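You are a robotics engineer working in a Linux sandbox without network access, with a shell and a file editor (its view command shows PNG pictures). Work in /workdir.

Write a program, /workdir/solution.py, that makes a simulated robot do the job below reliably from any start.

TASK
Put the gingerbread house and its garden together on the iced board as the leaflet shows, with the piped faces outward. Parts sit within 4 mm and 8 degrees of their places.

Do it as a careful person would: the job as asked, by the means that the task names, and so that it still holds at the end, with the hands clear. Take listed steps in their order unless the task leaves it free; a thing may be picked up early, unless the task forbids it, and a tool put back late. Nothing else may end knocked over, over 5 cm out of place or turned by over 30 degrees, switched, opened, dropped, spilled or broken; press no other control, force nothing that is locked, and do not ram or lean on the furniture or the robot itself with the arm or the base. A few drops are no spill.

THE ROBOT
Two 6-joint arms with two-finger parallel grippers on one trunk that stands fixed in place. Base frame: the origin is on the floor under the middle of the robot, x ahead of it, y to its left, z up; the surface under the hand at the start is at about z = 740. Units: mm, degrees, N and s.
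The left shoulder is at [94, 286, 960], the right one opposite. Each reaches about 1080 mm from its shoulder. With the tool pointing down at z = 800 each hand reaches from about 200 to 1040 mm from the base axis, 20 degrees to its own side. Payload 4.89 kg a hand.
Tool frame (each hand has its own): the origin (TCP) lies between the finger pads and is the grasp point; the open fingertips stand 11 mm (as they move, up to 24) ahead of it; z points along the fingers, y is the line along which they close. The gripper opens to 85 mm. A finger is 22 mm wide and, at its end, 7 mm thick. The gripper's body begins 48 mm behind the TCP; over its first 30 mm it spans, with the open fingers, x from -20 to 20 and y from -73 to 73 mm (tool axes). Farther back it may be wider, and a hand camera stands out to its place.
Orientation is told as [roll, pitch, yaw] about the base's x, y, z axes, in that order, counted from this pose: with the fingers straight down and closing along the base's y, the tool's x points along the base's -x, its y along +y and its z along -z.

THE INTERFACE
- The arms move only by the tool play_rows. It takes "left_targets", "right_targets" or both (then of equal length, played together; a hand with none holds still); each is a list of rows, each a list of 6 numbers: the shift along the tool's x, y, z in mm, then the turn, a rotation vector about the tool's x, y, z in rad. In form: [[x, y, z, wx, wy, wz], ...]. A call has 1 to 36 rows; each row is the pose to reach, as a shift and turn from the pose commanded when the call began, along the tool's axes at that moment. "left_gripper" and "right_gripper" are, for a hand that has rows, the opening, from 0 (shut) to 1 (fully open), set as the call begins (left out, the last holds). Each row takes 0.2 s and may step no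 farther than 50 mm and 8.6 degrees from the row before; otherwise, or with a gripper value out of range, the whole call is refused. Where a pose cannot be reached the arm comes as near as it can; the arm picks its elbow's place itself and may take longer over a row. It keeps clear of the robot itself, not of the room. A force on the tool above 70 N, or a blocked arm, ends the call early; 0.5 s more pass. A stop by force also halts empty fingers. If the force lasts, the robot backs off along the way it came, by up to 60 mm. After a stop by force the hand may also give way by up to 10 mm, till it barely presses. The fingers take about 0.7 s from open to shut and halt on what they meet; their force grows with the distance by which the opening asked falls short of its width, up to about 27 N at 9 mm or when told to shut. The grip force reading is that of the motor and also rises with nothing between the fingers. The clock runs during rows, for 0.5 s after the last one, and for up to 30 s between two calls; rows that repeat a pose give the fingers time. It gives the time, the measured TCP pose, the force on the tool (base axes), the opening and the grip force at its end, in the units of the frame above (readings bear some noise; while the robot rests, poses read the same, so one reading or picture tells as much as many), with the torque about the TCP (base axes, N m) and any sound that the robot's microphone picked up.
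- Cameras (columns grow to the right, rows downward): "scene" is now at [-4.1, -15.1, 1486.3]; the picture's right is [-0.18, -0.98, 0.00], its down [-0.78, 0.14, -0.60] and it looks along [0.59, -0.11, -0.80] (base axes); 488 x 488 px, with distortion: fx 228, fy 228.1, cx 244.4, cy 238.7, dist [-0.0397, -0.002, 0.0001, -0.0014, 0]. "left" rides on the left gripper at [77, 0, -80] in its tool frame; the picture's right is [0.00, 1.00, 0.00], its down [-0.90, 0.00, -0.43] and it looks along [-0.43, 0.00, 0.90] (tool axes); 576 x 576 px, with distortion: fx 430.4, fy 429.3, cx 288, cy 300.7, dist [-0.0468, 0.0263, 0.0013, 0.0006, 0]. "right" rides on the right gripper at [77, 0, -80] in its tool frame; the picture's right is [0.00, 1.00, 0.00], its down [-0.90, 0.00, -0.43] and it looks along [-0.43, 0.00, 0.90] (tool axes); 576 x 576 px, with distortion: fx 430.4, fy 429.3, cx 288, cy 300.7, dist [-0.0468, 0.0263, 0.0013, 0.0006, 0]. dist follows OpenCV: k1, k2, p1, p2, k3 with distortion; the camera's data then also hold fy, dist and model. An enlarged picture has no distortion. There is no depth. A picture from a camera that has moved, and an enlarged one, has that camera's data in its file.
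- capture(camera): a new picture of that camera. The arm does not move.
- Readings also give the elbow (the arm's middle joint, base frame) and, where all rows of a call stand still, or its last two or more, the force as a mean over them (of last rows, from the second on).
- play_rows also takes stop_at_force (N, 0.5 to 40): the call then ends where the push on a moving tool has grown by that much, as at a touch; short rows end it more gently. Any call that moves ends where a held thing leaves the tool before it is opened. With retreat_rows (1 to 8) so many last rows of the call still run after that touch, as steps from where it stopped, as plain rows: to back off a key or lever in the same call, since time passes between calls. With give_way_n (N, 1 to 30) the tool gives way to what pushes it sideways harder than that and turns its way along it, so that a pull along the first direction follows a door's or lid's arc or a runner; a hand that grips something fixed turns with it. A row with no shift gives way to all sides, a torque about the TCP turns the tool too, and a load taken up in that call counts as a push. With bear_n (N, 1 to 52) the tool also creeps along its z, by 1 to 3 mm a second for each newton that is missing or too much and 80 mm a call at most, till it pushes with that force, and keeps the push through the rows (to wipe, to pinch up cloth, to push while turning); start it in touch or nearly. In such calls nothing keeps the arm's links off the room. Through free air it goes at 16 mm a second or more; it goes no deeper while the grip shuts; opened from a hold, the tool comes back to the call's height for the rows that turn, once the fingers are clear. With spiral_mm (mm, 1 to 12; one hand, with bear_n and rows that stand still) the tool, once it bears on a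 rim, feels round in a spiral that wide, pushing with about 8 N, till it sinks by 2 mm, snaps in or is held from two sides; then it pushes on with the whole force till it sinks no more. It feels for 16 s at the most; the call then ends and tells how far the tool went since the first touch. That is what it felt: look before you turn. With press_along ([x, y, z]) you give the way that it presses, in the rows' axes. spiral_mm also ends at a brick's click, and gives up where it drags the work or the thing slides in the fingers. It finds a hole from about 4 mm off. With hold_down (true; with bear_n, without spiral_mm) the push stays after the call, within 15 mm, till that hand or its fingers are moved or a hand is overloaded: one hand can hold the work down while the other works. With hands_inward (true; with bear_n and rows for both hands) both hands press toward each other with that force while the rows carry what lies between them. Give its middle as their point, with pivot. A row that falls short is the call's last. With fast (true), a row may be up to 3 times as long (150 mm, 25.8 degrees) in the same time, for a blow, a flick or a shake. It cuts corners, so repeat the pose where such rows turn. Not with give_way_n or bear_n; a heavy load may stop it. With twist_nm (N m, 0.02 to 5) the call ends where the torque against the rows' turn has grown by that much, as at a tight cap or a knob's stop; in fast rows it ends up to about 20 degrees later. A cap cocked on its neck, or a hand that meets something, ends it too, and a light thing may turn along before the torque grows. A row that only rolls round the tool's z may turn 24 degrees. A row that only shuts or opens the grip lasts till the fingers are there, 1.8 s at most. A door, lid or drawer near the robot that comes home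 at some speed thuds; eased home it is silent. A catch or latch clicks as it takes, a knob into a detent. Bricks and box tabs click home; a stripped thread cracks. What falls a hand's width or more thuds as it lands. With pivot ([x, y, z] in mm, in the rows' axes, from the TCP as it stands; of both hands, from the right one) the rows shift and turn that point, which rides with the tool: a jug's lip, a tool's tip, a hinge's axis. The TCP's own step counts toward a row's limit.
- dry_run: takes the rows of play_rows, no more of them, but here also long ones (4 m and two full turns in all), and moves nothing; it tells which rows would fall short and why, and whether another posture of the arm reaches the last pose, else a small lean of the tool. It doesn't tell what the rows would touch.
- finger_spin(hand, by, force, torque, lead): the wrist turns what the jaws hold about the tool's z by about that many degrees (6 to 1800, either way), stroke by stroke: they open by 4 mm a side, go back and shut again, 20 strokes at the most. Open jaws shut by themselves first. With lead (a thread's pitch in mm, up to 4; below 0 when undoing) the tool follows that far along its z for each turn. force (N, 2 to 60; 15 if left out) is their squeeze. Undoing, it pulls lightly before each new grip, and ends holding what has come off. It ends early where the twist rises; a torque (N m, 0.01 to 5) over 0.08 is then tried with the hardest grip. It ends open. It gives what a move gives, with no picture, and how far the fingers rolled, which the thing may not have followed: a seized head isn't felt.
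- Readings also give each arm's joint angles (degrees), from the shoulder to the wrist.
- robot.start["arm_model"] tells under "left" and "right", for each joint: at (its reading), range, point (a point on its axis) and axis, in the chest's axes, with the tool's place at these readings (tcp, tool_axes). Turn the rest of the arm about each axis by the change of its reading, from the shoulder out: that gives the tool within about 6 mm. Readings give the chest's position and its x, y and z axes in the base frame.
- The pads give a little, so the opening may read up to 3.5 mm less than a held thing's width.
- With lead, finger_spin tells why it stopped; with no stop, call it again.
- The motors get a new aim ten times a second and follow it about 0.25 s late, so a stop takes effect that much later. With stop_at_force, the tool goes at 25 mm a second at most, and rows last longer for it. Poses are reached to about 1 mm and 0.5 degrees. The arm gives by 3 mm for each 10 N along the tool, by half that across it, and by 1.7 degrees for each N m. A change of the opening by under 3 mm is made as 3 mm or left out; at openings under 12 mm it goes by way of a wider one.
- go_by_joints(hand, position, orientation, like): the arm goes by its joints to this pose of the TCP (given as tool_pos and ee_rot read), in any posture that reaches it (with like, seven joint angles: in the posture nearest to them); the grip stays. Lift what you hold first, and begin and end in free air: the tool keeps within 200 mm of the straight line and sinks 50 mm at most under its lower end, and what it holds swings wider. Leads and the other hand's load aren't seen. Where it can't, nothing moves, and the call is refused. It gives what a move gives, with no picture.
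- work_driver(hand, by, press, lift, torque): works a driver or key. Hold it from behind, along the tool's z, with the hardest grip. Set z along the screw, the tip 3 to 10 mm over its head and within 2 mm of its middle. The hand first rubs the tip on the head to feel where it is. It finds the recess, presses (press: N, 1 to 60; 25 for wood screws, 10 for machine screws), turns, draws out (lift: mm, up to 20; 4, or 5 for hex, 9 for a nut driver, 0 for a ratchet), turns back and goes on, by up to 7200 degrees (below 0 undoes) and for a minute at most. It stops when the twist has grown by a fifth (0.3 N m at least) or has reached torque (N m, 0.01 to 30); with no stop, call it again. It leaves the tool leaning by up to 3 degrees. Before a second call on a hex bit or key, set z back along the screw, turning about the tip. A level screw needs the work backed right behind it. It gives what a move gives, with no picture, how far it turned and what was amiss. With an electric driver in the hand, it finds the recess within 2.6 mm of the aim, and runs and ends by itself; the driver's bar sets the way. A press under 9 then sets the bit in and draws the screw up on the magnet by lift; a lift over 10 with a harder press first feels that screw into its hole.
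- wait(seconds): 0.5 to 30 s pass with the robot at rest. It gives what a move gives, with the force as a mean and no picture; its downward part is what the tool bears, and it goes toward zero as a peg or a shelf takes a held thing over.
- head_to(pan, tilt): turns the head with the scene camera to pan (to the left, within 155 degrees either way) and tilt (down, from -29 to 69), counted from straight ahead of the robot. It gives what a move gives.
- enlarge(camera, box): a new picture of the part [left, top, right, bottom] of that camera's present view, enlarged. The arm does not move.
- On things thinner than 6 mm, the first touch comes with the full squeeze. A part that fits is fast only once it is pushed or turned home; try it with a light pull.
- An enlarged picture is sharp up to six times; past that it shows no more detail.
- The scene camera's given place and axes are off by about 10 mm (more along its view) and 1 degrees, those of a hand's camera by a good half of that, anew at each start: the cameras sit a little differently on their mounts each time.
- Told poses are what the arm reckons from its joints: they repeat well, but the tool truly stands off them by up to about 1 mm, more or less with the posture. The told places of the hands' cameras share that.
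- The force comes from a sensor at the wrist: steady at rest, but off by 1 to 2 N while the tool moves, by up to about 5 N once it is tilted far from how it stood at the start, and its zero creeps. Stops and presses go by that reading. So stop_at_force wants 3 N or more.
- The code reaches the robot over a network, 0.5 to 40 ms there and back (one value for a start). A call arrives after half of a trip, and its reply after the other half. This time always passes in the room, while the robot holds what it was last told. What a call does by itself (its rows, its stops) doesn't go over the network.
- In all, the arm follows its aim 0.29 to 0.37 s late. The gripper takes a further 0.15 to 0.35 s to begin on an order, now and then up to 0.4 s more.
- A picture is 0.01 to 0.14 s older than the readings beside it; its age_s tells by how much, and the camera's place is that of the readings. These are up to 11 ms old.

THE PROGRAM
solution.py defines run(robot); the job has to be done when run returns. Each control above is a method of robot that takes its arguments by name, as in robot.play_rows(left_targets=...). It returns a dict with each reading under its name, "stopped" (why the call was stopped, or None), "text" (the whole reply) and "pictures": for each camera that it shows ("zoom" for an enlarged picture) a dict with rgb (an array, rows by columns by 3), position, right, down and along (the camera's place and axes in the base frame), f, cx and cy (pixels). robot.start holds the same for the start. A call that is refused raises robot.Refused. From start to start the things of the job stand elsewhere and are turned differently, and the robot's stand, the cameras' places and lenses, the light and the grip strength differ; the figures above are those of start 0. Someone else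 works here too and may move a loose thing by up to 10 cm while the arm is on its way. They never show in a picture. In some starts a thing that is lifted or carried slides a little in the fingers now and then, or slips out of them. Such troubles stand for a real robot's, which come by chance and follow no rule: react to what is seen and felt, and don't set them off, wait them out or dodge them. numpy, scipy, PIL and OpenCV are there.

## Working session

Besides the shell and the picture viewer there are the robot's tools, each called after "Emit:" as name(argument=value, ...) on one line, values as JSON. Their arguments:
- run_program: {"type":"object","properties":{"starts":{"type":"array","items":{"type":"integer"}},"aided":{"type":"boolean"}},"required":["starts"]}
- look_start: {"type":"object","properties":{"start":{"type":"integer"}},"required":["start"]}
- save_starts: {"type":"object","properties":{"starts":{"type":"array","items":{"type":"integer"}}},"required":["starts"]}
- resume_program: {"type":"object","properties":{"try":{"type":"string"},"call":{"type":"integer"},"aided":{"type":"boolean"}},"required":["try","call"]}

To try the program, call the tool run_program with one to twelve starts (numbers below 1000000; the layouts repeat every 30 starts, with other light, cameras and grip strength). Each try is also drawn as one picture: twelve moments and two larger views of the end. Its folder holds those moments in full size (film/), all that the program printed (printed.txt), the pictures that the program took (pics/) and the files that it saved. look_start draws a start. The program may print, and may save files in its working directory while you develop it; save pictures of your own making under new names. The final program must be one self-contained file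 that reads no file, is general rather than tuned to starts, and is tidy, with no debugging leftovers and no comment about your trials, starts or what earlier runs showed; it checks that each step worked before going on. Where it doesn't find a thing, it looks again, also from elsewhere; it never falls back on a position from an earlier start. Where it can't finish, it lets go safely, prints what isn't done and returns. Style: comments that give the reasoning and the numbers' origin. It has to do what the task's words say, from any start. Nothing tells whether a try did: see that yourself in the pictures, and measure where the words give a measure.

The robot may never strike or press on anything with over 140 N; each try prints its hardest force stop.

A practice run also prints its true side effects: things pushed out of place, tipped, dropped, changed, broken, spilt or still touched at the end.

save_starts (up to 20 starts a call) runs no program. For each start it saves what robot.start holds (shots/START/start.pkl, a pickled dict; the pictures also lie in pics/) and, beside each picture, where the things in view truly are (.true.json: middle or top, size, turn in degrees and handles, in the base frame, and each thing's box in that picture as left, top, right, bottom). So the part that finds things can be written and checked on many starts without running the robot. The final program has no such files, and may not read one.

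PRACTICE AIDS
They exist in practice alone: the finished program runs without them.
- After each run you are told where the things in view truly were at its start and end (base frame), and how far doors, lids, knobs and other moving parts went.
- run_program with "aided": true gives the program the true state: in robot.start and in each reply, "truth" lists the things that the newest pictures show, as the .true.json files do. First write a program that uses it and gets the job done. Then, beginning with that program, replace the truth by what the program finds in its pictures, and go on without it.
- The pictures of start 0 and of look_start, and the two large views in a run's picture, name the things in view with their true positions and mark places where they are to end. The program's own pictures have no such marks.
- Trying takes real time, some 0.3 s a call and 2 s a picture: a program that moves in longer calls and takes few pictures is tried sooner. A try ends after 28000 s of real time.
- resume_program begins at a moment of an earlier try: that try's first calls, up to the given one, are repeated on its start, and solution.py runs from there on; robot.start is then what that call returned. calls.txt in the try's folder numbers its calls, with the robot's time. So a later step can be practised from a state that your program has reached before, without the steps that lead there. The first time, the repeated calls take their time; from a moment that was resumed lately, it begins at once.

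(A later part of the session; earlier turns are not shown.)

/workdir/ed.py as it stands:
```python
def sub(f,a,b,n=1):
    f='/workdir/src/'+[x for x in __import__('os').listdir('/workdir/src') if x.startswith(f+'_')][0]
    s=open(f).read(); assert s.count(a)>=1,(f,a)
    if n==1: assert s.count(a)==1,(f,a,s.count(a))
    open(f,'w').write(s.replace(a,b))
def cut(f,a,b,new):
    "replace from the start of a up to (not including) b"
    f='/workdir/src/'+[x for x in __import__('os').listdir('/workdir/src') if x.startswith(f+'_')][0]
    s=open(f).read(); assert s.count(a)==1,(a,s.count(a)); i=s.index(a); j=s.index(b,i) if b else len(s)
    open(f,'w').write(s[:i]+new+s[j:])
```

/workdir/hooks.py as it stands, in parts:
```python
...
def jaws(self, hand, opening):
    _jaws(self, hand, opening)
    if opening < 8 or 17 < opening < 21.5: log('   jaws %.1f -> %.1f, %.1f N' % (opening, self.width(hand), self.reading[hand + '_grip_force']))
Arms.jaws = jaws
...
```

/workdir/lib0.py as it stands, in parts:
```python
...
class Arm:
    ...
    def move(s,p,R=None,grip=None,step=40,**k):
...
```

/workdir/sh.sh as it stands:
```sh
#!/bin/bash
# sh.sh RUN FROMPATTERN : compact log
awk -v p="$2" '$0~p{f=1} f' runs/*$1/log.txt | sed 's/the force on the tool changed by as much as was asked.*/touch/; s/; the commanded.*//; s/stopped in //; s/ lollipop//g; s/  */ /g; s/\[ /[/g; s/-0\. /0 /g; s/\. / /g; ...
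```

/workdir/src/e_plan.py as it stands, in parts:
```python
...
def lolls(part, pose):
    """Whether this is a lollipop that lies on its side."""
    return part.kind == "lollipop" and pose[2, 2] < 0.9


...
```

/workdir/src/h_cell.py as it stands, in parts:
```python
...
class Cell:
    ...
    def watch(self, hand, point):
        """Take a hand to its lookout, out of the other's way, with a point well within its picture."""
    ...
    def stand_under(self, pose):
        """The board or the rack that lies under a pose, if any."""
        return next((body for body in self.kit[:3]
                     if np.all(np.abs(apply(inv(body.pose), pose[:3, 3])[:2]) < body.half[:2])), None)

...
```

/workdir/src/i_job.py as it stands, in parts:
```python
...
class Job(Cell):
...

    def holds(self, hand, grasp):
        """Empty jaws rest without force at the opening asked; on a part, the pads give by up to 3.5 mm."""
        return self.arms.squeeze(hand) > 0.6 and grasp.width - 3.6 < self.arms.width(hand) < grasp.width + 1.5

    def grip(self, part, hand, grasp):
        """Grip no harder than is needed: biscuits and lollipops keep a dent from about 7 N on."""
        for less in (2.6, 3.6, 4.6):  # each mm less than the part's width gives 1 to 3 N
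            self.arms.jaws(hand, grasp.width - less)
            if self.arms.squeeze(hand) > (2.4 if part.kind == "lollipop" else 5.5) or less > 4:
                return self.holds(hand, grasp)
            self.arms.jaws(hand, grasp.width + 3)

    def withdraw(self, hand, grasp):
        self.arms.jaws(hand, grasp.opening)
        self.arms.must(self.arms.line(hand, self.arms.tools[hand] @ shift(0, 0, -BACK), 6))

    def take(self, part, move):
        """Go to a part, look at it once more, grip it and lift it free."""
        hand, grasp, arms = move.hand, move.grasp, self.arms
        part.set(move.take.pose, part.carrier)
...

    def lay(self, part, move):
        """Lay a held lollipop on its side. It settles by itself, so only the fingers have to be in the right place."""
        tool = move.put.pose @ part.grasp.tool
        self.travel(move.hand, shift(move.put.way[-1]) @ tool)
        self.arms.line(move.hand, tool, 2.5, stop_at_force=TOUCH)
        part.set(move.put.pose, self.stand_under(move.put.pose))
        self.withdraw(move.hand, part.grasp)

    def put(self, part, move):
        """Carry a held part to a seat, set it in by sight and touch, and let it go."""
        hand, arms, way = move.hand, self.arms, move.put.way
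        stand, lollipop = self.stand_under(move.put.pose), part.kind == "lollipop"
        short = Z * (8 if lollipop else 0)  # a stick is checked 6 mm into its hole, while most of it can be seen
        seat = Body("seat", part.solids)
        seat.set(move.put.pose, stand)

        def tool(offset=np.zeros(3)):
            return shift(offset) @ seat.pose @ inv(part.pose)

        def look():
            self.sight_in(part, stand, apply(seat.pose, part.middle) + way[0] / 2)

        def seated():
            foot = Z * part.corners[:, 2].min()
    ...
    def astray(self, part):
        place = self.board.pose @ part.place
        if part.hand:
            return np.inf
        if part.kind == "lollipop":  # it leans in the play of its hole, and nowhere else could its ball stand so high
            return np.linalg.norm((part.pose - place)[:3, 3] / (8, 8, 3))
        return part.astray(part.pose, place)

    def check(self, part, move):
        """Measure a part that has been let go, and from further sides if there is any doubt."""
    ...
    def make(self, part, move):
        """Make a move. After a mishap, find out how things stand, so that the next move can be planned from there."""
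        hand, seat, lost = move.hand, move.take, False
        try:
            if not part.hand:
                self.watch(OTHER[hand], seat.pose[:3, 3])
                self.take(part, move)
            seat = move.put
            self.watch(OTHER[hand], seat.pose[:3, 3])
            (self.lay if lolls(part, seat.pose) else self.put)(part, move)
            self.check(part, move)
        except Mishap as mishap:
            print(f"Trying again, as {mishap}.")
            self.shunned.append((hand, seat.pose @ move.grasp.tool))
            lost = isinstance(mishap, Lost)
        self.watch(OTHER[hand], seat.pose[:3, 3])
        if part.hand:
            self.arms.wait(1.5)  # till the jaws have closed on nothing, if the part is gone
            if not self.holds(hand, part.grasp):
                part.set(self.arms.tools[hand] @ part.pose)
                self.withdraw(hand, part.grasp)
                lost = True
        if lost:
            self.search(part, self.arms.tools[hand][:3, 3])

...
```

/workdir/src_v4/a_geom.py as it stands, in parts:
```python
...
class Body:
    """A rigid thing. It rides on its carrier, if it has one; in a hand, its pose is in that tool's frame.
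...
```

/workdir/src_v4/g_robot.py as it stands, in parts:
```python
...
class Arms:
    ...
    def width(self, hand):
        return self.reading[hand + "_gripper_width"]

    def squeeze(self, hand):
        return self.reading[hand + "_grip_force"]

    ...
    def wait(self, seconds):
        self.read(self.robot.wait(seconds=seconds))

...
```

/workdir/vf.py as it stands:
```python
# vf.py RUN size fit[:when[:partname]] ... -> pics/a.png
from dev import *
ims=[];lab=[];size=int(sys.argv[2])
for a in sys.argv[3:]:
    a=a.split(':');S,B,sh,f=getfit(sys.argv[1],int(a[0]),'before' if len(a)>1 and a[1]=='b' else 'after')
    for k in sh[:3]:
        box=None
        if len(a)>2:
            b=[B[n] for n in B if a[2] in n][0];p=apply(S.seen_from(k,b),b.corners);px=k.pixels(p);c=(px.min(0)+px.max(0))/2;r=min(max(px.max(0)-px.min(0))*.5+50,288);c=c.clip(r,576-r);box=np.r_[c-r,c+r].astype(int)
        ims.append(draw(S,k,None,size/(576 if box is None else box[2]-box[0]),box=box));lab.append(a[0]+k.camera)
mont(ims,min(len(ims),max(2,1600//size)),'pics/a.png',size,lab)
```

```bash
cd /workdir && python3 - <<'E'
import sys; sys.path.insert(0,'/workdir')
from ed import *
cut('i','''    def holds(self, hand, grasp):''','''    def withdraw(''','''    def holds(self, hand, grasp):
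        """Empty jaws rest without force at the opening asked; on a part, the pads give by up to 3.5 mm."""
        return self.arms.squeeze(hand) > 0.35 and grasp.width - 3.6 < self.arms.width(hand) < grasp.width + 1.5

    def grip(self, part, hand, grasp):
        """Grip no harder than is needed, by asking a little less than the width that the jaws have felt.

        From a millimetre under its width on, the jaws may press with 20 N. A biscuit stands that, a lollipop doesn't.
        """
        less, enough, tries = (0.85, 0.9, 8) if part.kind == "lollipop" else (2.5, 4.5, 2)
        self.arms.jaws(hand, grasp.width - less)
        for _ in range(tries):
            if self.arms.squeeze(hand) < enough:
                felt = self.arms.width(hand)
                self.arms.jaws(hand, grasp.width + 4)  # they can't make a change of under 3 mm
                self.arms.jaws(hand, felt - less)
        return self.holds(hand, grasp)

''')
sub('i','''    def lay(self, part, move):''','''    def lay(self, part, move, seat):''')
sub('i','''        tool = move.put.pose @ part.grasp.tool
''','''        tool = seat.pose @ part.grasp.tool
''')
sub('i','''        part.set(move.put.pose, self.stand_under(move.put.pose))
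''','''        part.set(seat.pose, seat.carrier)
''')
sub('i','''    def put(self, part, move):''','''    def put(self, part, move, seat):''')
sub('i','''        stand, lollipop = self.stand_under(move.put.pose), part.kind == "lollipop"
        short = Z * (8 if lollipop else 0)  # a stick is checked 6 mm into its hole, while most of it can be seen
        seat = Body("seat", part.solids)
        seat.set(move.put.pose, stand)
''','''        stand, lollipop = seat.carrier, part.kind == "lollipop"
        short = Z * (9 if lollipop else 0)  # a stick is checked 5 mm into its hole, while most of it can be seen
''')
cut('i','''        hand, seat, lost = move.hand, move.take, False''','''        if part.hand:
            self.arms.wait(1.5)''','''        hand, at, lost = move.hand, move.take.pose, False
        seat = Body("seat", part.solids)  # it follows its stand whenever that is measured anew
        seat.set(move.put.pose, self.stand_under(move.put.pose))
        try:
            if not part.hand:
                self.watch(OTHER[hand], at[:3, 3])
                self.take(part, move)
            at = seat.pose
            self.watch(OTHER[hand], at[:3, 3])
            (self.lay if lolls(part, at) else self.put)(part, move, seat)
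            self.check(part, move)
        except Mishap as mishap:
            print(f"Trying again, as {mishap}.")
            self.shunned.append((hand, at @ move.grasp.tool))
            lost = isinstance(mishap, Lost)
        self.watch(OTHER[hand], at[:3, 3])
''')
E
sed -i 's/17 < opening < 21.5/19.9 < opening < 23/' hooks.py
./sh.sh 033_start4 "put call.*right roof" 150 | head -22; echo ....; ./sh.sh 033_start21 "take call.*fence" 150 | head -24; echo ....; ./sh.sh 033_start9 "take call.*fence" 150 | head -40
```

```text
put call 227 right roof ('right', 'last', 'tilt 0/45')
 f30 s87 right roof [0.3 0 -0.3 -0.2 -0.3 -0.9] 0.66; board [-0.5 0.2 0 0 0 0.1] 0.62;
 f31 s87 right roof [5.3 1.2 -15.9 0.1 -0.5 0 ] 0.86;
 f32 s90 right roof [-1.4 -3.9 1.6 -2.3 -0.1 0.2] 0.51; board [-0.2 0 -0.7 0 0 0.1] 0.63;
 f33 s90 right roof [2.2 0.3 -4.6 0 -0.1 0.1] 0.93;
 f34 s93 right roof [-5.2 -1.3 0.1 -0.7 0.5 0.2] 0.69; board [0.2 0 -0.5 0 0 0 ] 0.65;
 f35 s93 right roof [0.2 0.2 -0.2 0.1 0.1 0 ] 0.93;
check call 248 right roof ('right', 'last', 'tilt 0/45')
 f36 s96 right roof [-5 0.3 -0.2 0.3 -0.6 -0.2] 0.60; board [1 0.2 -0.8 0 0 -0.1] 0.71;
 f37 s99 right roof [0 0 0.4 0.1 -0.1 -0.2] 0.45; board [-0.2 -0.4 -0.6 0 0 0 ] 0.72; house rack [-0.9 0.9 -0.6 0 0 0.1] 0.97;
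MISHAP call 259 the right roof isn't where it was let go
search call 259 right roof 
 f42 s102 right roof [-9.7 1.2 0.2 0.3 0.2 0.7] 0.84;
 f43 s102 right roof [-9.8 1.3 0.5 0.5 0.1 0.6] 0.83;
 f44 s102 right roof [-9 -1.2 -0.2 6.9 2.1 1 ] 0.21;
 f45 s102 right roof [-8.9 -1.9 0.3 0.9 2.9 1.8] 0.20;
 red [853.4 46.3 760.6] -9.1; yellow [635.1 -135 750.6] 44.2;
plan call 274 right roof 
 cost 1.4 moves 1
take call 275 right roof ('left', 'last', 'tilt 46/46')
 f46 s108 right roof [-1.4 -0.1 0.1 0.6 -0.1 -0.1] 0.79; board [0.9 0.6 0 0 0 0 ] 0.51; house rack [-1.5 0.4 -0.1 0 0 0.1] 1.00;
 jaws 4.4 -> 6.0, 5.1 N
....
take call 421 fence ('left', 'spare', 'tilt 0/0')
 f58 s165 fence [-0.2 0.7 0 0.5 0.1 0.1] 0.75; garden rack [-0.7 -0.2 -0.1 0 0 0 ] 0.93;
 jaws 4.4 -> 5.2, 28.3 N
put call 434 fence ('left', 'spare', 'tilt 0/0')
 f59 s168 fence [0.6 0.4 1.3 -0.2 -0.1 -0.5] 0.67; garden rack [0.5 0.3 -0.2 0 0 0.1] 0.81;
 f60 s168 fence [0.7 0.5 1.6 -0.1 -0.2 -0.2] 0.69;
 f61 s171 fence [0 -0.3 0.2 -0.4 -0.1 -0.3] 0.67; garden rack [-0.3 -0.2 -0.1 0 0 -0.1] 0.84;
 f62 s171 fence [1.1 -0.5 -2 -0.4 -0.5 -0.2] 0.67;
 f63 s174 fence [-0.1 -1.2 -0.7 -0.5 -0.1 0 ] 0.75; garden rack [0.4 -1.8 0.1 0 0 -0.1] 0.81;
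 f64 s174 fence [1.2 -0.5 -2.7 -0.1 -0.3 0.2] 0.76;
check call 454 fence ('left', 'spare', 'tilt 0/0')
 f65 s177 fence [-0.3 -1.5 -0.1 -3.3 0.1 0.5] 0.70; garden rack [-0.1 1.2 -0.1 0 0 0 ] 0.84;
plan call 457 fence 
 cost 12.1 moves 1
take call 460 fence ('right', 'last', 'tilt 37/37')
 f66 s180 fence [0.3 0.4 -0.1 0.5 0 0.6] 0.71; garden rack [0.3 0.6 0 0 0 0 ] 0.92;
 jaws 4.4 -> 5.5, 5.1 N
 jaws 3.4 -> 4.9, 32.7 N
put call 476 fence ('right', 'last', 'tilt 37/37')
 f67 s183 fence [-0.8 1.2 -1.4 0.2 0.4 0.6] 0.46; board [-0.1 1.4 0.7 0 0 0 ] 0.74;
 f68 s183 fence [-1.5 0.1 -1.1 0 3.2 0 ] 0.56;
 f69 s186 fence [-0.8 0.9 -0.9 0 0.1 0.4] 0.64; board [-0.1 0 0.3 0 0 0 ] 0.70;
 f70 s186 fence [0 0.4 0.1 0.1 0 0 ] 0.69;
 f71 s189 fence [0.1 0.1 -0.2 -0.1 -0.1 0 ] 0.80; board [-0.4 0 0.4 0 0 0 ] 0.68;
....
take call 476 fence ('left', 'last', 'tilt 30/30')
 f69 s183 fence [0.1 0.3 0 -0.1 0 -0.1] 0.82; garden rack [0.2 0.1 0.1 0 0 0.1] 0.93;
 jaws 4.4 -> 6.8, 8.0 N
put call 489 fence ('left', 'last', 'tilt 30/30')
 f70 s186 fence [-0.1 0.1 -0.1 -0.8 0.1 -0.1] 0.66; board [-0.2 0.4 0.1 0 0 -0.1] 0.78;
 f71 s186 fence [0.8 0.1 0.4 -0.2 -0.2 0 ] 0.67;
 f72 s189 fence [0.3 -0.3 0.1 -0.7 -0.1 0.2] 0.77; board [0.3 0.1 0.1 0 0 -0.1] 0.74;
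 f73 s189 fence [1.6 -0.2 1 -0.5 -1.4 0 ] 0.73;
 f74 s192 fence [0.2 0 0.1 0 0 0.2] 0.82; board [0.5 0 0.1 0 0 0 ] 0.79;
check call 511 fence ('left', 'last', 'tilt 30/30')
 f75 s195 fence [-1 -0.1 -0.2 -4.2 0 -0.1] 0.61; board [0 -0.7 0.1 0 0 0.1] 0.76;
 f76 s198 fence [-0.3 0.2 -0.4 -1.6 0 0.5] 0.55; board [-0.6 0.1 0 0 0 0 ] 0.76;
 => off [0.2 0.5 3.7 2.1 -0.3 0.7] 0.91
plan call 523 fence 
 cost 18.7 moves 1
take call 523 fence ('left', 'last', 'tilt 29/30')
 f77 s201 fence [1.7 0.2 0 0.3 0 -0.2] 0.82; board [0.4 0 0.6 0 0 0.1] 0.83;
 jaws 4.4 -> 6.8, 6.9 N
put call 537 fence ('left', 'last', 'tilt 29/30')
 f78 s204 fence [-1.3 -0.3 -0.8 0.4 0.1 0.3] 0.78; board [0 -0.4 0.8 0 0 0 ] 0.85;
 f79 s204 fence [-2.2 -0.7 -3 -0.1 0.5 0.3] 0.92;
 f80 s207 fence [0 0.1 -1 0.1 -0.2 0 ] 0.76; board [-0.6 0.3 0.5 0 0 0 ] 0.82;
 f81 s207 fence [2 0 -0.9 0 -5.9 0 ] 0.89;
MISHAP call 548 the fence has slid in the fingers
plan call 550 fence 
 cost 17.2 moves 2
 plan took 11s
put call 550 fence ('left', 'spare', 'tilt 35/35')
 f82 s210 fence [0.1 -0.3 0.2 -0.1 0.1 -0.4] 0.83; garden rack [0.2 0.1 -0.3 0 0 0.1] 0.87;
 f83 s213 fence [-0.1 0.1 0 -0.1 0.2 -0.1] 0.80; garden rack [0 0 -0.2 0 0 0 ] 0.79;
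 STOP call 565 row 8 (left hand): touch
 f84 s216 fence [0 0 -0.2 0 0.1 0.1] 0.67; garden rack [-0.1 -0.1 -0.2 0 0 0.1] 0.82;
 f85 s216 fence [-1.1 0.1 -0.5 0 2.8 0.1] 0.59;
 f86 s219 fence [-0.1 0 0.1 0 0.2 0 ] 0.81; garden rack [-0.1 0.3 -0.3 0 0 0 ] 0.83;
 STOP call 576 row 8 (left hand): touch
feel_in call 576 left
 None
 f87 s222 fence [-0.6 0.2 1.5 0 0.2 0.2] 0.66; garden rack [0.6 0.6 -0.4 0 0 0 ] 0.80;
 f88 s222 fence [-0.2 0.2 2.2 0 -0.1 0.1] 0.65;
 put took 88s
```

```bash
cd /workdir && python3 vf.py 033_start4 400 "31:a:right roof" "33:a:right roof" "35:a:right roof" "36:a:right roof" 2>&1 | tail -3
```

```text
(no output)
```

View /workdir/pics/a.png

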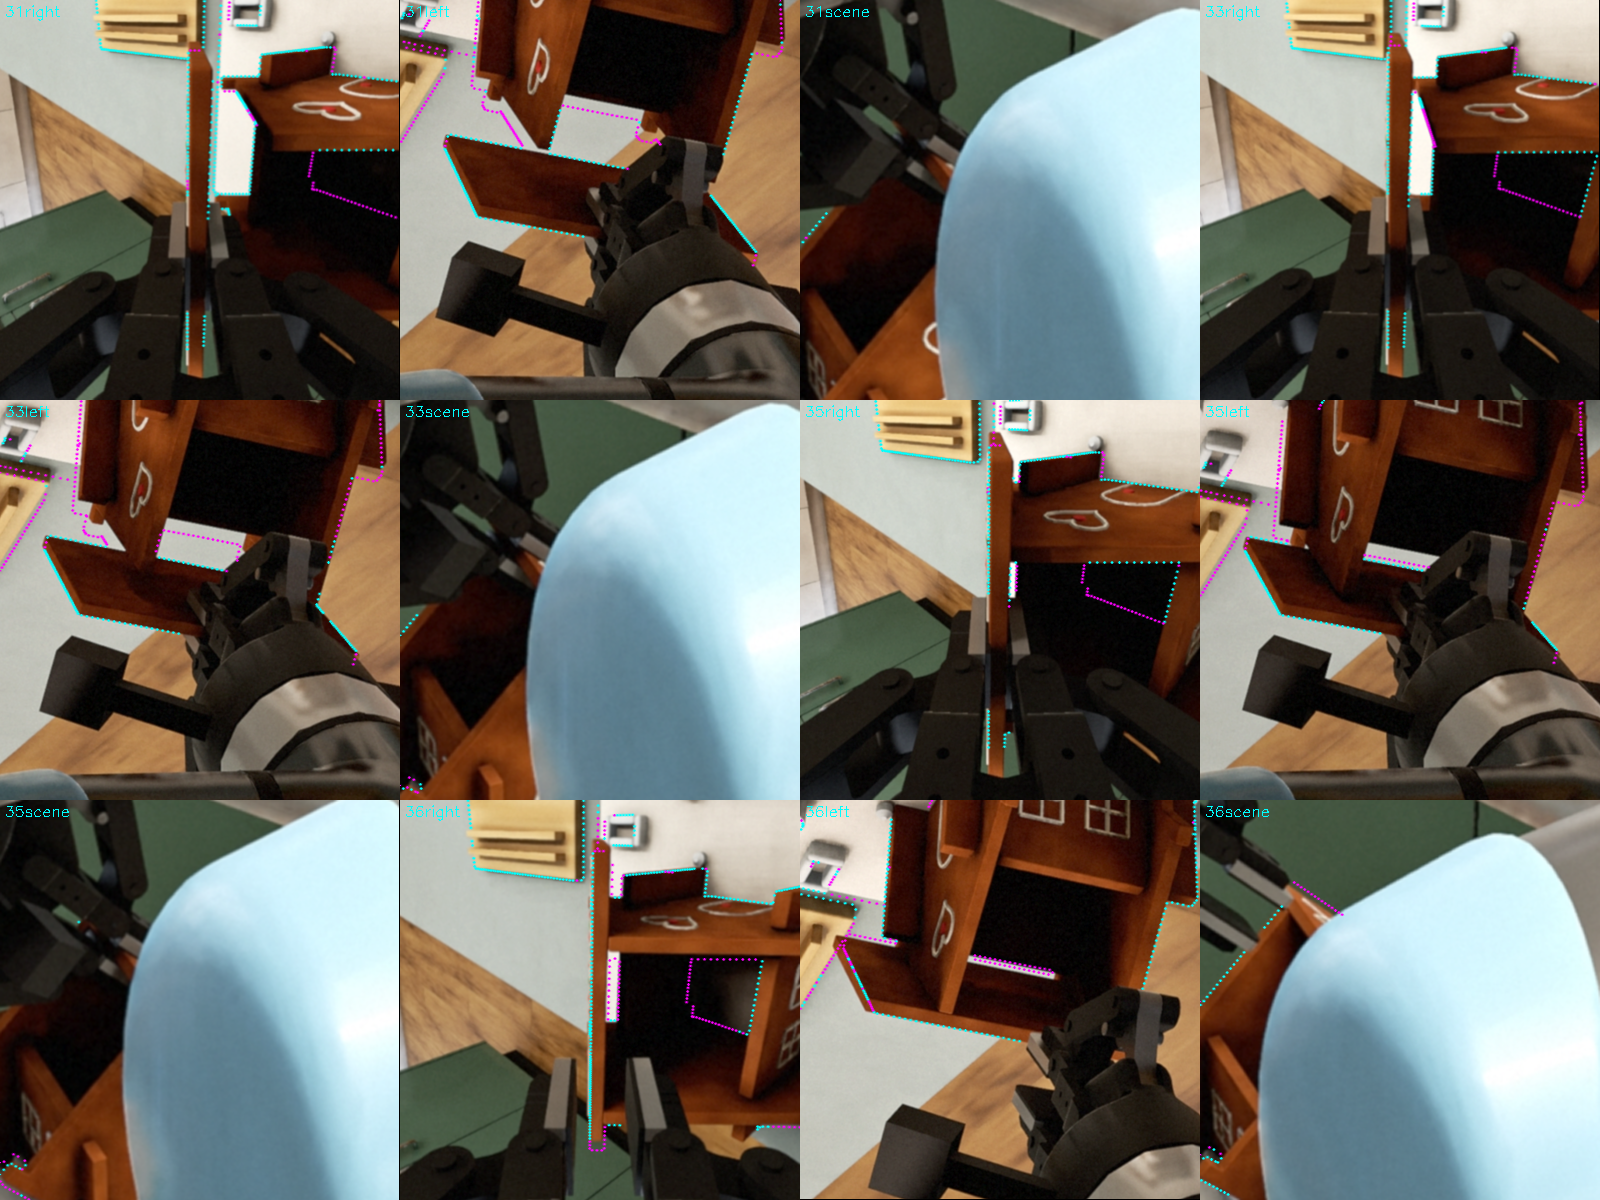

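```bash
cd /workdir && wc -l src/*.py && ls
```

```text
  159 src/a_geom.py
  194 src/b_model.py
  180 src/c_vision.py
  156 src/d_arm.py
  285 src/e_plan.py
  179 src/f_find.py
   95 src/g_robot.py
  243 src/h_cell.py
  263 src/i_job.py
 1754 total
boardfit.py
build.py
cal0.pkl
cal0.py
cal1.pkl
cal1.py
cal2.py
cal3.pkl
cal3.py
cal3_14_12.pkl
cal3_15_14.pkl
cal3_16_12.pkl
cal3_16_15.pkl
cal4.py
cal5.py
dev.py
diag.py
ed.py
exp1.py
exp1b.py
exp2.py
exp3.py
exp4.py
exp5.py
exp6.py
exp7.py
geofit.py
hooks.py
leaf.py
lib0.py
log.txt
mont.py
o1.txt
o2.txt
pics
planall.py
planf.py
rect.py
runs
sh.sh
shots
sol_033.py
solution.py
src
src_v1
src_v2
src_v3
src_v4
start0
t.py
tab.py
te.py
tl.py
tn.py
tp.py
tt.py
tw.py
v1.py
vf.py
```

```bash
cd /workdir && cat src/a_geom.py src/b_model.py
```

```text
import collections
import functools
import heapq
import itertools

import cv2
import numpy as np
from scipy.spatial import ConvexHull
from scipy.spatial.transform import Rotation

# ------------------------------------------------------------------ geometry
# Lengths are in mm and angles in degrees. A pose is a 4 x 4 matrix.

X, Y, Z = np.eye(3)


def unit(v):
    v = np.asarray(v, float)
    return v / np.maximum(np.linalg.norm(v, axis=-1, keepdims=True), 1e-9)


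def cross(a, b):
    """As numpy's, which is slow on small arrays."""
    return a[..., [1, 2, 0]] * b[..., [2, 0, 1]] - a[..., [2, 0, 1]] * b[..., [1, 2, 0]]


def frame(axes=np.eye(3), at=(0, 0, 0)):
    pose = np.eye(4)
    pose[:3, :3], pose[:3, 3] = axes, at
    return pose


def shift(*v):
    return frame(at=np.ravel(v))


def turn(axis, angle):
    return frame(Rotation.from_rotvec(np.radians(angle) * np.asarray(axis, float)).as_matrix())


def inv(pose):
    return frame(pose[:3, :3].T, -pose[:3, :3].T @ pose[:3, 3])


def apply(pose, points):
    return np.asarray(points, float) @ pose[:3, :3].T + pose[:3, 3]


def from_step(v):
    """The pose of a shift (mm) and a rotation vector (rad)."""
    return frame(Rotation.from_rotvec(v[3:]).as_matrix(), v[:3])


def to_step(pose):
    return np.r_[pose[:3, 3], Rotation.from_matrix(pose[:3, :3]).as_rotvec()]


def gap(a, b):
    """Distance and angle between two poses."""
    step = to_step(inv(a) @ b)
    return np.linalg.norm(step[:3]), np.degrees(np.linalg.norm(step[3:]))


def heading(angle):
    return np.multiply.outer(np.cos(np.radians(angle)), X) + np.multiply.outer(np.sin(np.radians(angle)), Y)


def bearing(v):
    return np.degrees(np.arctan2(v[1], v[0]))


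class Solid:
    """A convex piece of one material: its face planes, and samples along its edges."""

    def __init__(self, corners, material, spacing=4.0, fitted=True):
        self.corners, self.material = np.array(corners, float), material
        hull = ConvexHull(self.corners)
        self.planes = hull.equations[np.unique(hull.equations.round(5), axis=0, return_index=True)[1]]
        samples = []  # point, direction, and the normals of the two faces that meet there
        for i, face in enumerate(hull.simplices):
            for k, j in enumerate(hull.neighbors[i]):
                first, second = hull.equations[[i, j], :3]
                if fitted and i < j and first @ second < 0.9999:
                    a, b = self.corners[np.delete(face, k)]
                    n = max(1, round(np.linalg.norm(b - a) / spacing))
                    samples += [[a + (b - a) * (m + 0.5) / n, unit(b - a), first, second] for m in range(n)]
        self.edges = np.array(samples).reshape(-1, 4, 3)


def block(xs, ys, zs, material, **options):
    return Solid(list(itertools.product(xs, ys, zs)), material, **options)


def slab(outline, material, **options):
    """A piece of a biscuit: a convex outline in x and z, 7 mm thick along y."""
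    return Solid([(x, y, z) for x, z in outline for y in (-3.5, 3.5)], material, **options)


def rod(a, b, radius, material, sides=16, **options):
    a, b = np.array(a, float), np.array(b, float)
    u = unit(np.cross(b - a, [0.36, 0.48, 0.8]))
    v = unit(np.cross(b - a, u))
    angles = np.arange(sides) * 2 * np.pi / sides
    ring = radius * (np.outer(np.cos(angles), u) + np.outer(np.sin(angles), v))
    return Solid(np.r_[a + ring, b + ring], material, **options)


class Body:
    """A rigid thing. It rides on its carrier, if it has one; in a hand, its pose is in that tool's frame.

    Marks are thin solids that only lend their outlines to the fit and hide nothing.
    """

    def __init__(self, name, solids, marks=(), pose=None, hand=None):
        self.name, self.solids, self.marks = name, solids, marks
        self.set(pose, hand=hand)
        most = max(len(s.planes) for s in solids)
        self.planes = np.array([np.resize(s.planes, (most, 4)) for s in solids], np.float32)
        self.materials = np.array([s.material for s in solids], "U8")
        drawn = [*solids, *marks]
        self.edges = np.concatenate([s.edges for s in drawn])
        self.edge_materials = np.repeat([s.material for s in drawn], [len(s.edges) for s in drawn])
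        self.corners = np.concatenate([s.corners for s in solids])
        self.middle = (self.corners.min(0) + self.corners.max(0)) / 2
        self.half = self.corners.max(0) - self.middle
        self.radius = np.linalg.norm(self.corners - self.middle, axis=1).max()

    @property
    def pose(self):
        if self.carrier is None:
            return self.local
        return None if self.carrier.local is None else self.carrier.local @ self.local

    def set(self, pose, carrier=None, hand=None, pivot=(0, 0, 0)):
        """`pivot` is the point of the body about which it may have turned."""
        self.pivot = shift(pivot)
        self.local, self.carrier, self.hand = inv(carrier.pose) @ pose if carrier else pose, carrier, hand

    def distance(self, points):
        """How far points in the body's frame lie outside it; somewhat too little beside a sharp edge."""
        least = np.full(len(points), np.inf)
        for solid in self.solids:
            least = np.minimum(least, (solid.planes[:, :3] @ points.T + solid.planes[:, 3:]).max(0))
        return least

    def cast(self, origin, rays):
        """For unit rays in the body's frame: the distance to the first solid hit, and its material."""
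        distance, material = np.full(len(rays), np.inf), np.full(len(rays), "", "U8")
        near = np.linalg.norm(np.cross(self.middle - origin, rays), axis=1) < self.radius
        if near.any():
            normals = self.planes[..., :3]
            height = (normals @ origin + self.planes[..., 3]).astype(np.float32)
            rate = np.tensordot(rays[near].astype(np.float32), normals, (1, 2))
            t = -height / np.where(np.abs(rate) < 1e-7, 1e-7, rate)
            enter = np.where(rate <= -1e-7, t, 0).max(2)
            leave = np.where(rate > -1e-7, t, np.inf).min(2)
            enter = np.where((0 < enter) & (enter < leave), enter, np.inf)
            distance[near], material[near] = enter.min(1), self.materials[enter.argmin(1)]
        return distance, material


# -------------------------------------------------------------------- models
# Sizes were measured on enlarged pictures of the kit. Every thing has z up and its front (the piped face,
# the garden, the leaflet's print) toward -y; the origin is in the middle of its underside.

TABLE = 740.0
FLOOR = 16.0          # the top of the icing sheet over the table
RACK_FLOOR = 10.0
HOUSE = 30.0          # y of the house's middle on the board
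GABLE_SLOT = 40.0     # the walls' slots lie this far either side of their middle
APEX = 124.8          # the gables' height; they slope at 45 degrees down to their hooks
ROOF = 94.0           # a roof's length down the slope
HOOK = 95.3           # from a gable's apex down the slope to the hook that stops the roof
BALL = 11.5           # a lollipop's radius
STICK = 48.5          # from the middle of the ball to the tip of the stick
LYING = turn(Y, -80)  # a lollipop that rests on its ball and its tip, with the stick along x


def mirrored(outline):
    return [outline, [(-x, z) for x, z in outline]]


def rectangle(left, right, bottom, top):
    return [(left, bottom), (right, bottom), (right, top), (left, top)]


def wall_solids():
    pieces = [rectangle(-60, 60, 0, 34.5), [(-35.7, 34.5), (35.7, 34.5), (35.7, 66), (33.4, 70), (-33.4, 70), (-35.7, 66)],
              *mirrored([(44.3, 34.5), (60, 34.5), (60, 70), (46.6, 70), (44.3, 66)])]
    return [slab(piece, "biscuit", spacing=2.5) for piece in pieces]


def gable_solids():
    pieces = [[(-33.4, 0), (33.4, 0), (35.7, 4), (35.7, 35.8), (-35.7, 35.8), (-35.7, 4)],
              *mirrored([(46.6, 0), (58, 0), (58, 35.8), (44.3, 35.8), (44.3, 4)]),
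              [(-58, 35.8), (58, 35.8), (73.4, 51.4), (0, APEX), (-73.4, 51.4)],
              *mirrored([(67.4, 57.4), (73.4, 51.4), (79, 57.1), (73, 63.1)])]
    return [slab(piece, "biscuit", spacing=2.5) for piece in pieces]


def roof_solids():
    return [slab(rectangle(-65, 65, 0, ROOF), "biscuit", spacing=2.5)]


def tree_solids(height):
    tier = (height - 14) / 3
    pieces = [rectangle(-9.8, 9.8, 0, 14)]
    for i, (lower, upper) in enumerate(((23, 10.4), (17.8, 6.7), (12.7, 0.05))):
        z = 14 + i * tier
        pieces.append([(-lower, z), (lower, z), (upper, z + tier), (-upper, z + tier)])
    return [slab(piece, "green", spacing=2) for piece in pieces]


def fence_solids():
    pickets = [[(x - 7, 0), (x + 7, 0), (x + 7, 30), (x, 36), (x - 7, 30)] for x in (-21, -7, 7, 21)]
    return [slab(picket, "biscuit", spacing=2) for picket in pickets]


def candy_solids():
    """The candy stick; its origin is in its middle."""
    return [rod((-60, 0, 0), (60, 0, 0), 5, "sugar", spacing=2)]


def lollipop_solids(colour):
    """A lollipop; its origin is in the middle of the ball, and the stick points along -z."""
    k = np.arange(150) + 0.5
    height, angle = 1 - 2 * k / len(k), k * np.pi * (3 - 5 ** 0.5)
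    ball = np.c_[np.sqrt(1 - height ** 2) * np.cos(angle), np.sqrt(1 - height ** 2) * np.sin(angle), height]
    stick = np.r_[ring(0, 0, 1 - BALL, 3, 16), ring(0, 0, 1.3 - STICK, 3, 16), ring(0, 0, -STICK, 1.7, 16)]
    return [Solid(ball * (BALL + 0.1), colour), Solid(stick, "stick", spacing=1.5)]


def piped(a, b, width):
    """A round-topped ridge of icing on the board. Shadows blur its foot and ends, so only its top is fitted."""
    a, b = np.array([*a, 0.0]), np.array([*b, 0.0])
    across, radius = np.cross(Z, unit(b - a)), width / 2
    profile = [(-radius, FLOOR), (radius, FLOOR)]
    profile += [(radius * np.cos(t), 26.1 - radius + radius * np.sin(t)) for t in np.linspace(0, np.pi, 9)]
    ridge = Solid([end + across * x + Z * z for end in (a, b) for x, z in profile], "icing", spacing=2.5)
    ridge.edges = ridge.edges[(np.abs(ridge.edges[:, 1] @ unit(b - a)) > 0.99) & (ridge.edges[:, 0, 2] > FLOOR + 1)]
    return ridge


def ring(x, y, z, radius, sides=24):
    return heading(np.arange(sides) * 360 / sides) * radius + (x, y, z)


def disc(x, y, z, radius, material):
    return Solid(np.r_[ring(x, y, z - 0.02, radius), ring(x, y, z, radius)], material)


def make_board():
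    solids = [block((-130, 130), (-105, 105), (0, FLOOR), "silver", fitted=False)]
    marks = [block((-128.3, 128.3), (-103.3, 103.3), (FLOOR - 0.02, FLOOR), "sheet")]
    for x, y, half in ((-98, -50, 13.1), (98, -50, 13.1), (0, -82, 31.1)):  # sockets of the trees and the fence
        for side in (-1, 1):
            solids.append(piped((x - half + 4, y + side * 6.65), (x + half - 4, y + side * 6.65), 5))
            solids.append(piped((x + side * half, y - 6.5), (x + side * half, y + 6.5), 5))
    for side, other in itertools.product((-1, 1), repeat=2):  # the walls' grooves, and the beads at their ends
        x, y = side * GABLE_SLOT, HOUSE + other * 65.2
        solids.append(piped((x + other * 7.15, HOUSE - 25), (x + other * 7.15, HOUSE + 25), 5.7))
        solids.append(Solid(np.r_[ring(x, y, FLOOR, 4, 12), ring(x, y, 21.5, 4, 12), ring(x, y, 24.1, 1.5, 12)],
                            "bead", fitted=False))
    for x in (-53, 53):  # the lollipops' sockets; a chamfer 1.8 mm wide leads into each hole
        solids.append(rod((x, -80, FLOOR), (x, -80, 28.2), 10, "socket", fitted=False))
        marks += [disc(x, -80, 30, 10, "rim"), disc(x, -80, 28.3, 3.4, "hole")]
    return Body("board", solids, marks)


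class Rack(Body):
    """A wooden base with a pair of rails along x for each slot."""

    def __init__(self, name, half_x, half_y, half_rail, slots, solids=(), marks=()):
        rails = [block((-half_rail, half_rail), (y + side * 4.6, y + side * 10.6), (RACK_FLOOR, 22), "wood",
                       fitted=False) for y in slots for side in (-1, 1)]
        super().__init__(name, [block((-half_x, half_x), (-half_y, half_y), (0, RACK_FLOOR), "wood"), *rails, *solids],
                         marks)
        self.slots = slots


def make_house_rack():
    return Rack("house rack", 75, 115, 65, (-90, -30, 30, 90))


def make_garden_rack():
    solids, marks = [], []
    for side in (-1, 1):  # two holders for lollipops, and the candy stick's cradle
        solids.append(rod((side * 40, -60, RACK_FLOOR), (side * 40, -60, 23), 9, "wood", fitted=False))
        marks += [disc(side * 40, -60, 24, 9, "rim"), disc(side * 40, -60, 23.2, 3.45, "hole")]
        solids.append(block((side * 31, side * 39), (-125, -105), (RACK_FLOOR, 25), "wood", fitted=False))
    return Rack("garden rack", 100, 140, 75, (0, 60, 120), solids, marks)


def make_leaflet():
    profile = [(-96, 0), (-93, 0), (54, 262), (55.5, 264.5), (57.5, 264.5), (58.5, 262)]
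    panel = Solid([(x, y, z) for x in (-210, 210) for y, z in profile], "paper", 8)
    props = [Solid([(x + d, y, z) for d in (-1, 1) for y, z in ((-90, 2), (70, 2), (30, 212))], "paper", fitted=False)
             for x in (-126, 126)]
    # Its larger pictures, by their places across and up the panel, are easier to see than its edges.
    pictures = [rectangle(56.5, 143.5, 7.5, 78.5), rectangle(32, 98, 127, 161),
                [(-88.5, 86.5), (-70.5, 62), (-77.5, 47.5), (-97.5, 31), (-121, 40), (-126, 55)]]
    pictures += [[(u - 19, v), (u + 3, v + 21), (u + 19, v), (u, v - 20)]
                 for u, v in ((-149, 131), (-45, 138), (158, 138), (54, 227), (157, 227))]
    marks = [Solid([(u, 0.497 * v - 96 - d, 0.868 * v) for u, v in picture for d in (0, 0.02)], "ink", 6)
             for picture in pictures]
    return Body("leaflet", [panel, block((-210, 210), (-96, 96), (0, 1.5), "paper", spacing=8), *props], marks)


class Part(Body):
    """A piece of the kit: where its rack holds it at first, and where the leaflet puts it on the board."""

    def __init__(self, name, kind, solids, rack=None, racked=None, place=None):
        super().__init__(name, solids, pose=racked)
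        self.kind, self.carrier, self.place, self.grasp = kind, rack, place, None

    def hold(self):
        """The grasp in which the part now truly lies."""
        return self.grasp._replace(tool=inv(self.pose))

    def astray(self, pose, place):
        """How far a pose is from a place, as a share of the 4 mm or 8 degrees that the task allows."""
        distance = np.linalg.norm(apply(pose, self.middle) - apply(place, self.middle))
        axis = {"candy": 0, "lollipop": 2}.get(self.kind)  # these are round about an axis
        angle = gap(pose, place)[1] if axis is None else np.degrees(np.arccos(min(abs(pose[:, axis] @ place[:, axis]), 1)))
        return max(distance / 4, angle / 8)


def make_parts(house_rack, garden_rack):
    """The parts in the order of the leaflet's steps 2 to 8. Left and right are as seen from the garden."""
    def slot(x, y):
        return shift(x, y, RACK_FLOOR)

    def stand(x, y, angle=0):
        return shift(x, y, FLOOR) @ turn(Z, angle)

    def slope(side):
        return shift(0, HOUSE, FLOOR + APEX) @ turn(Z, 90 * side) @ turn(X, -45) @ shift(0, -3.5, -HOOK)

    ridge = shift(0, HOUSE, FLOOR + APEX + (5 + ROOF - HOOK) * 2 ** 0.5) @ turn(Z, 90)  # in the V between the roofs' edges
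    return [
        Part("right wall", "wall", wall_solids(), house_rack, slot(0, -90), stand(40, HOUSE, 90)),
        Part("left wall", "wall", wall_solids(), house_rack, slot(0, -30), stand(-40, HOUSE, -90)),
        Part("door gable", "gable", gable_solids(), house_rack, slot(0, 30), stand(0, HOUSE - GABLE_SLOT)),
        Part("window gable", "gable", gable_solids(), house_rack, slot(0, 90), stand(0, HOUSE + GABLE_SLOT, 180)),
        Part("right roof", "roof", roof_solids(), garden_rack, slot(0, 60), slope(1)),
        Part("left roof", "roof", roof_solids(), garden_rack, slot(0, 120), slope(-1)),
        Part("candy stick", "candy", candy_solids(), garden_rack, shift(0, -115, 25), ridge),
        Part("tall tree", "tree", tree_solids(88), garden_rack, slot(-70, 0), stand(-98, -50)),
        Part("short tree", "tree", tree_solids(60), garden_rack, slot(70, 0), stand(98, -50)),
        Part("fence", "fence", fence_solids(), garden_rack, slot(0, 0), stand(0, -82)),
        Part("red lollipop", "lollipop", lollipop_solids("red"), place=shift(-53, -80, FLOOR + STICK)),
        Part("yellow lollipop", "lollipop", lollipop_solids("yellow"), place=shift(53, -80, FLOOR + STICK)),
    ]
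```

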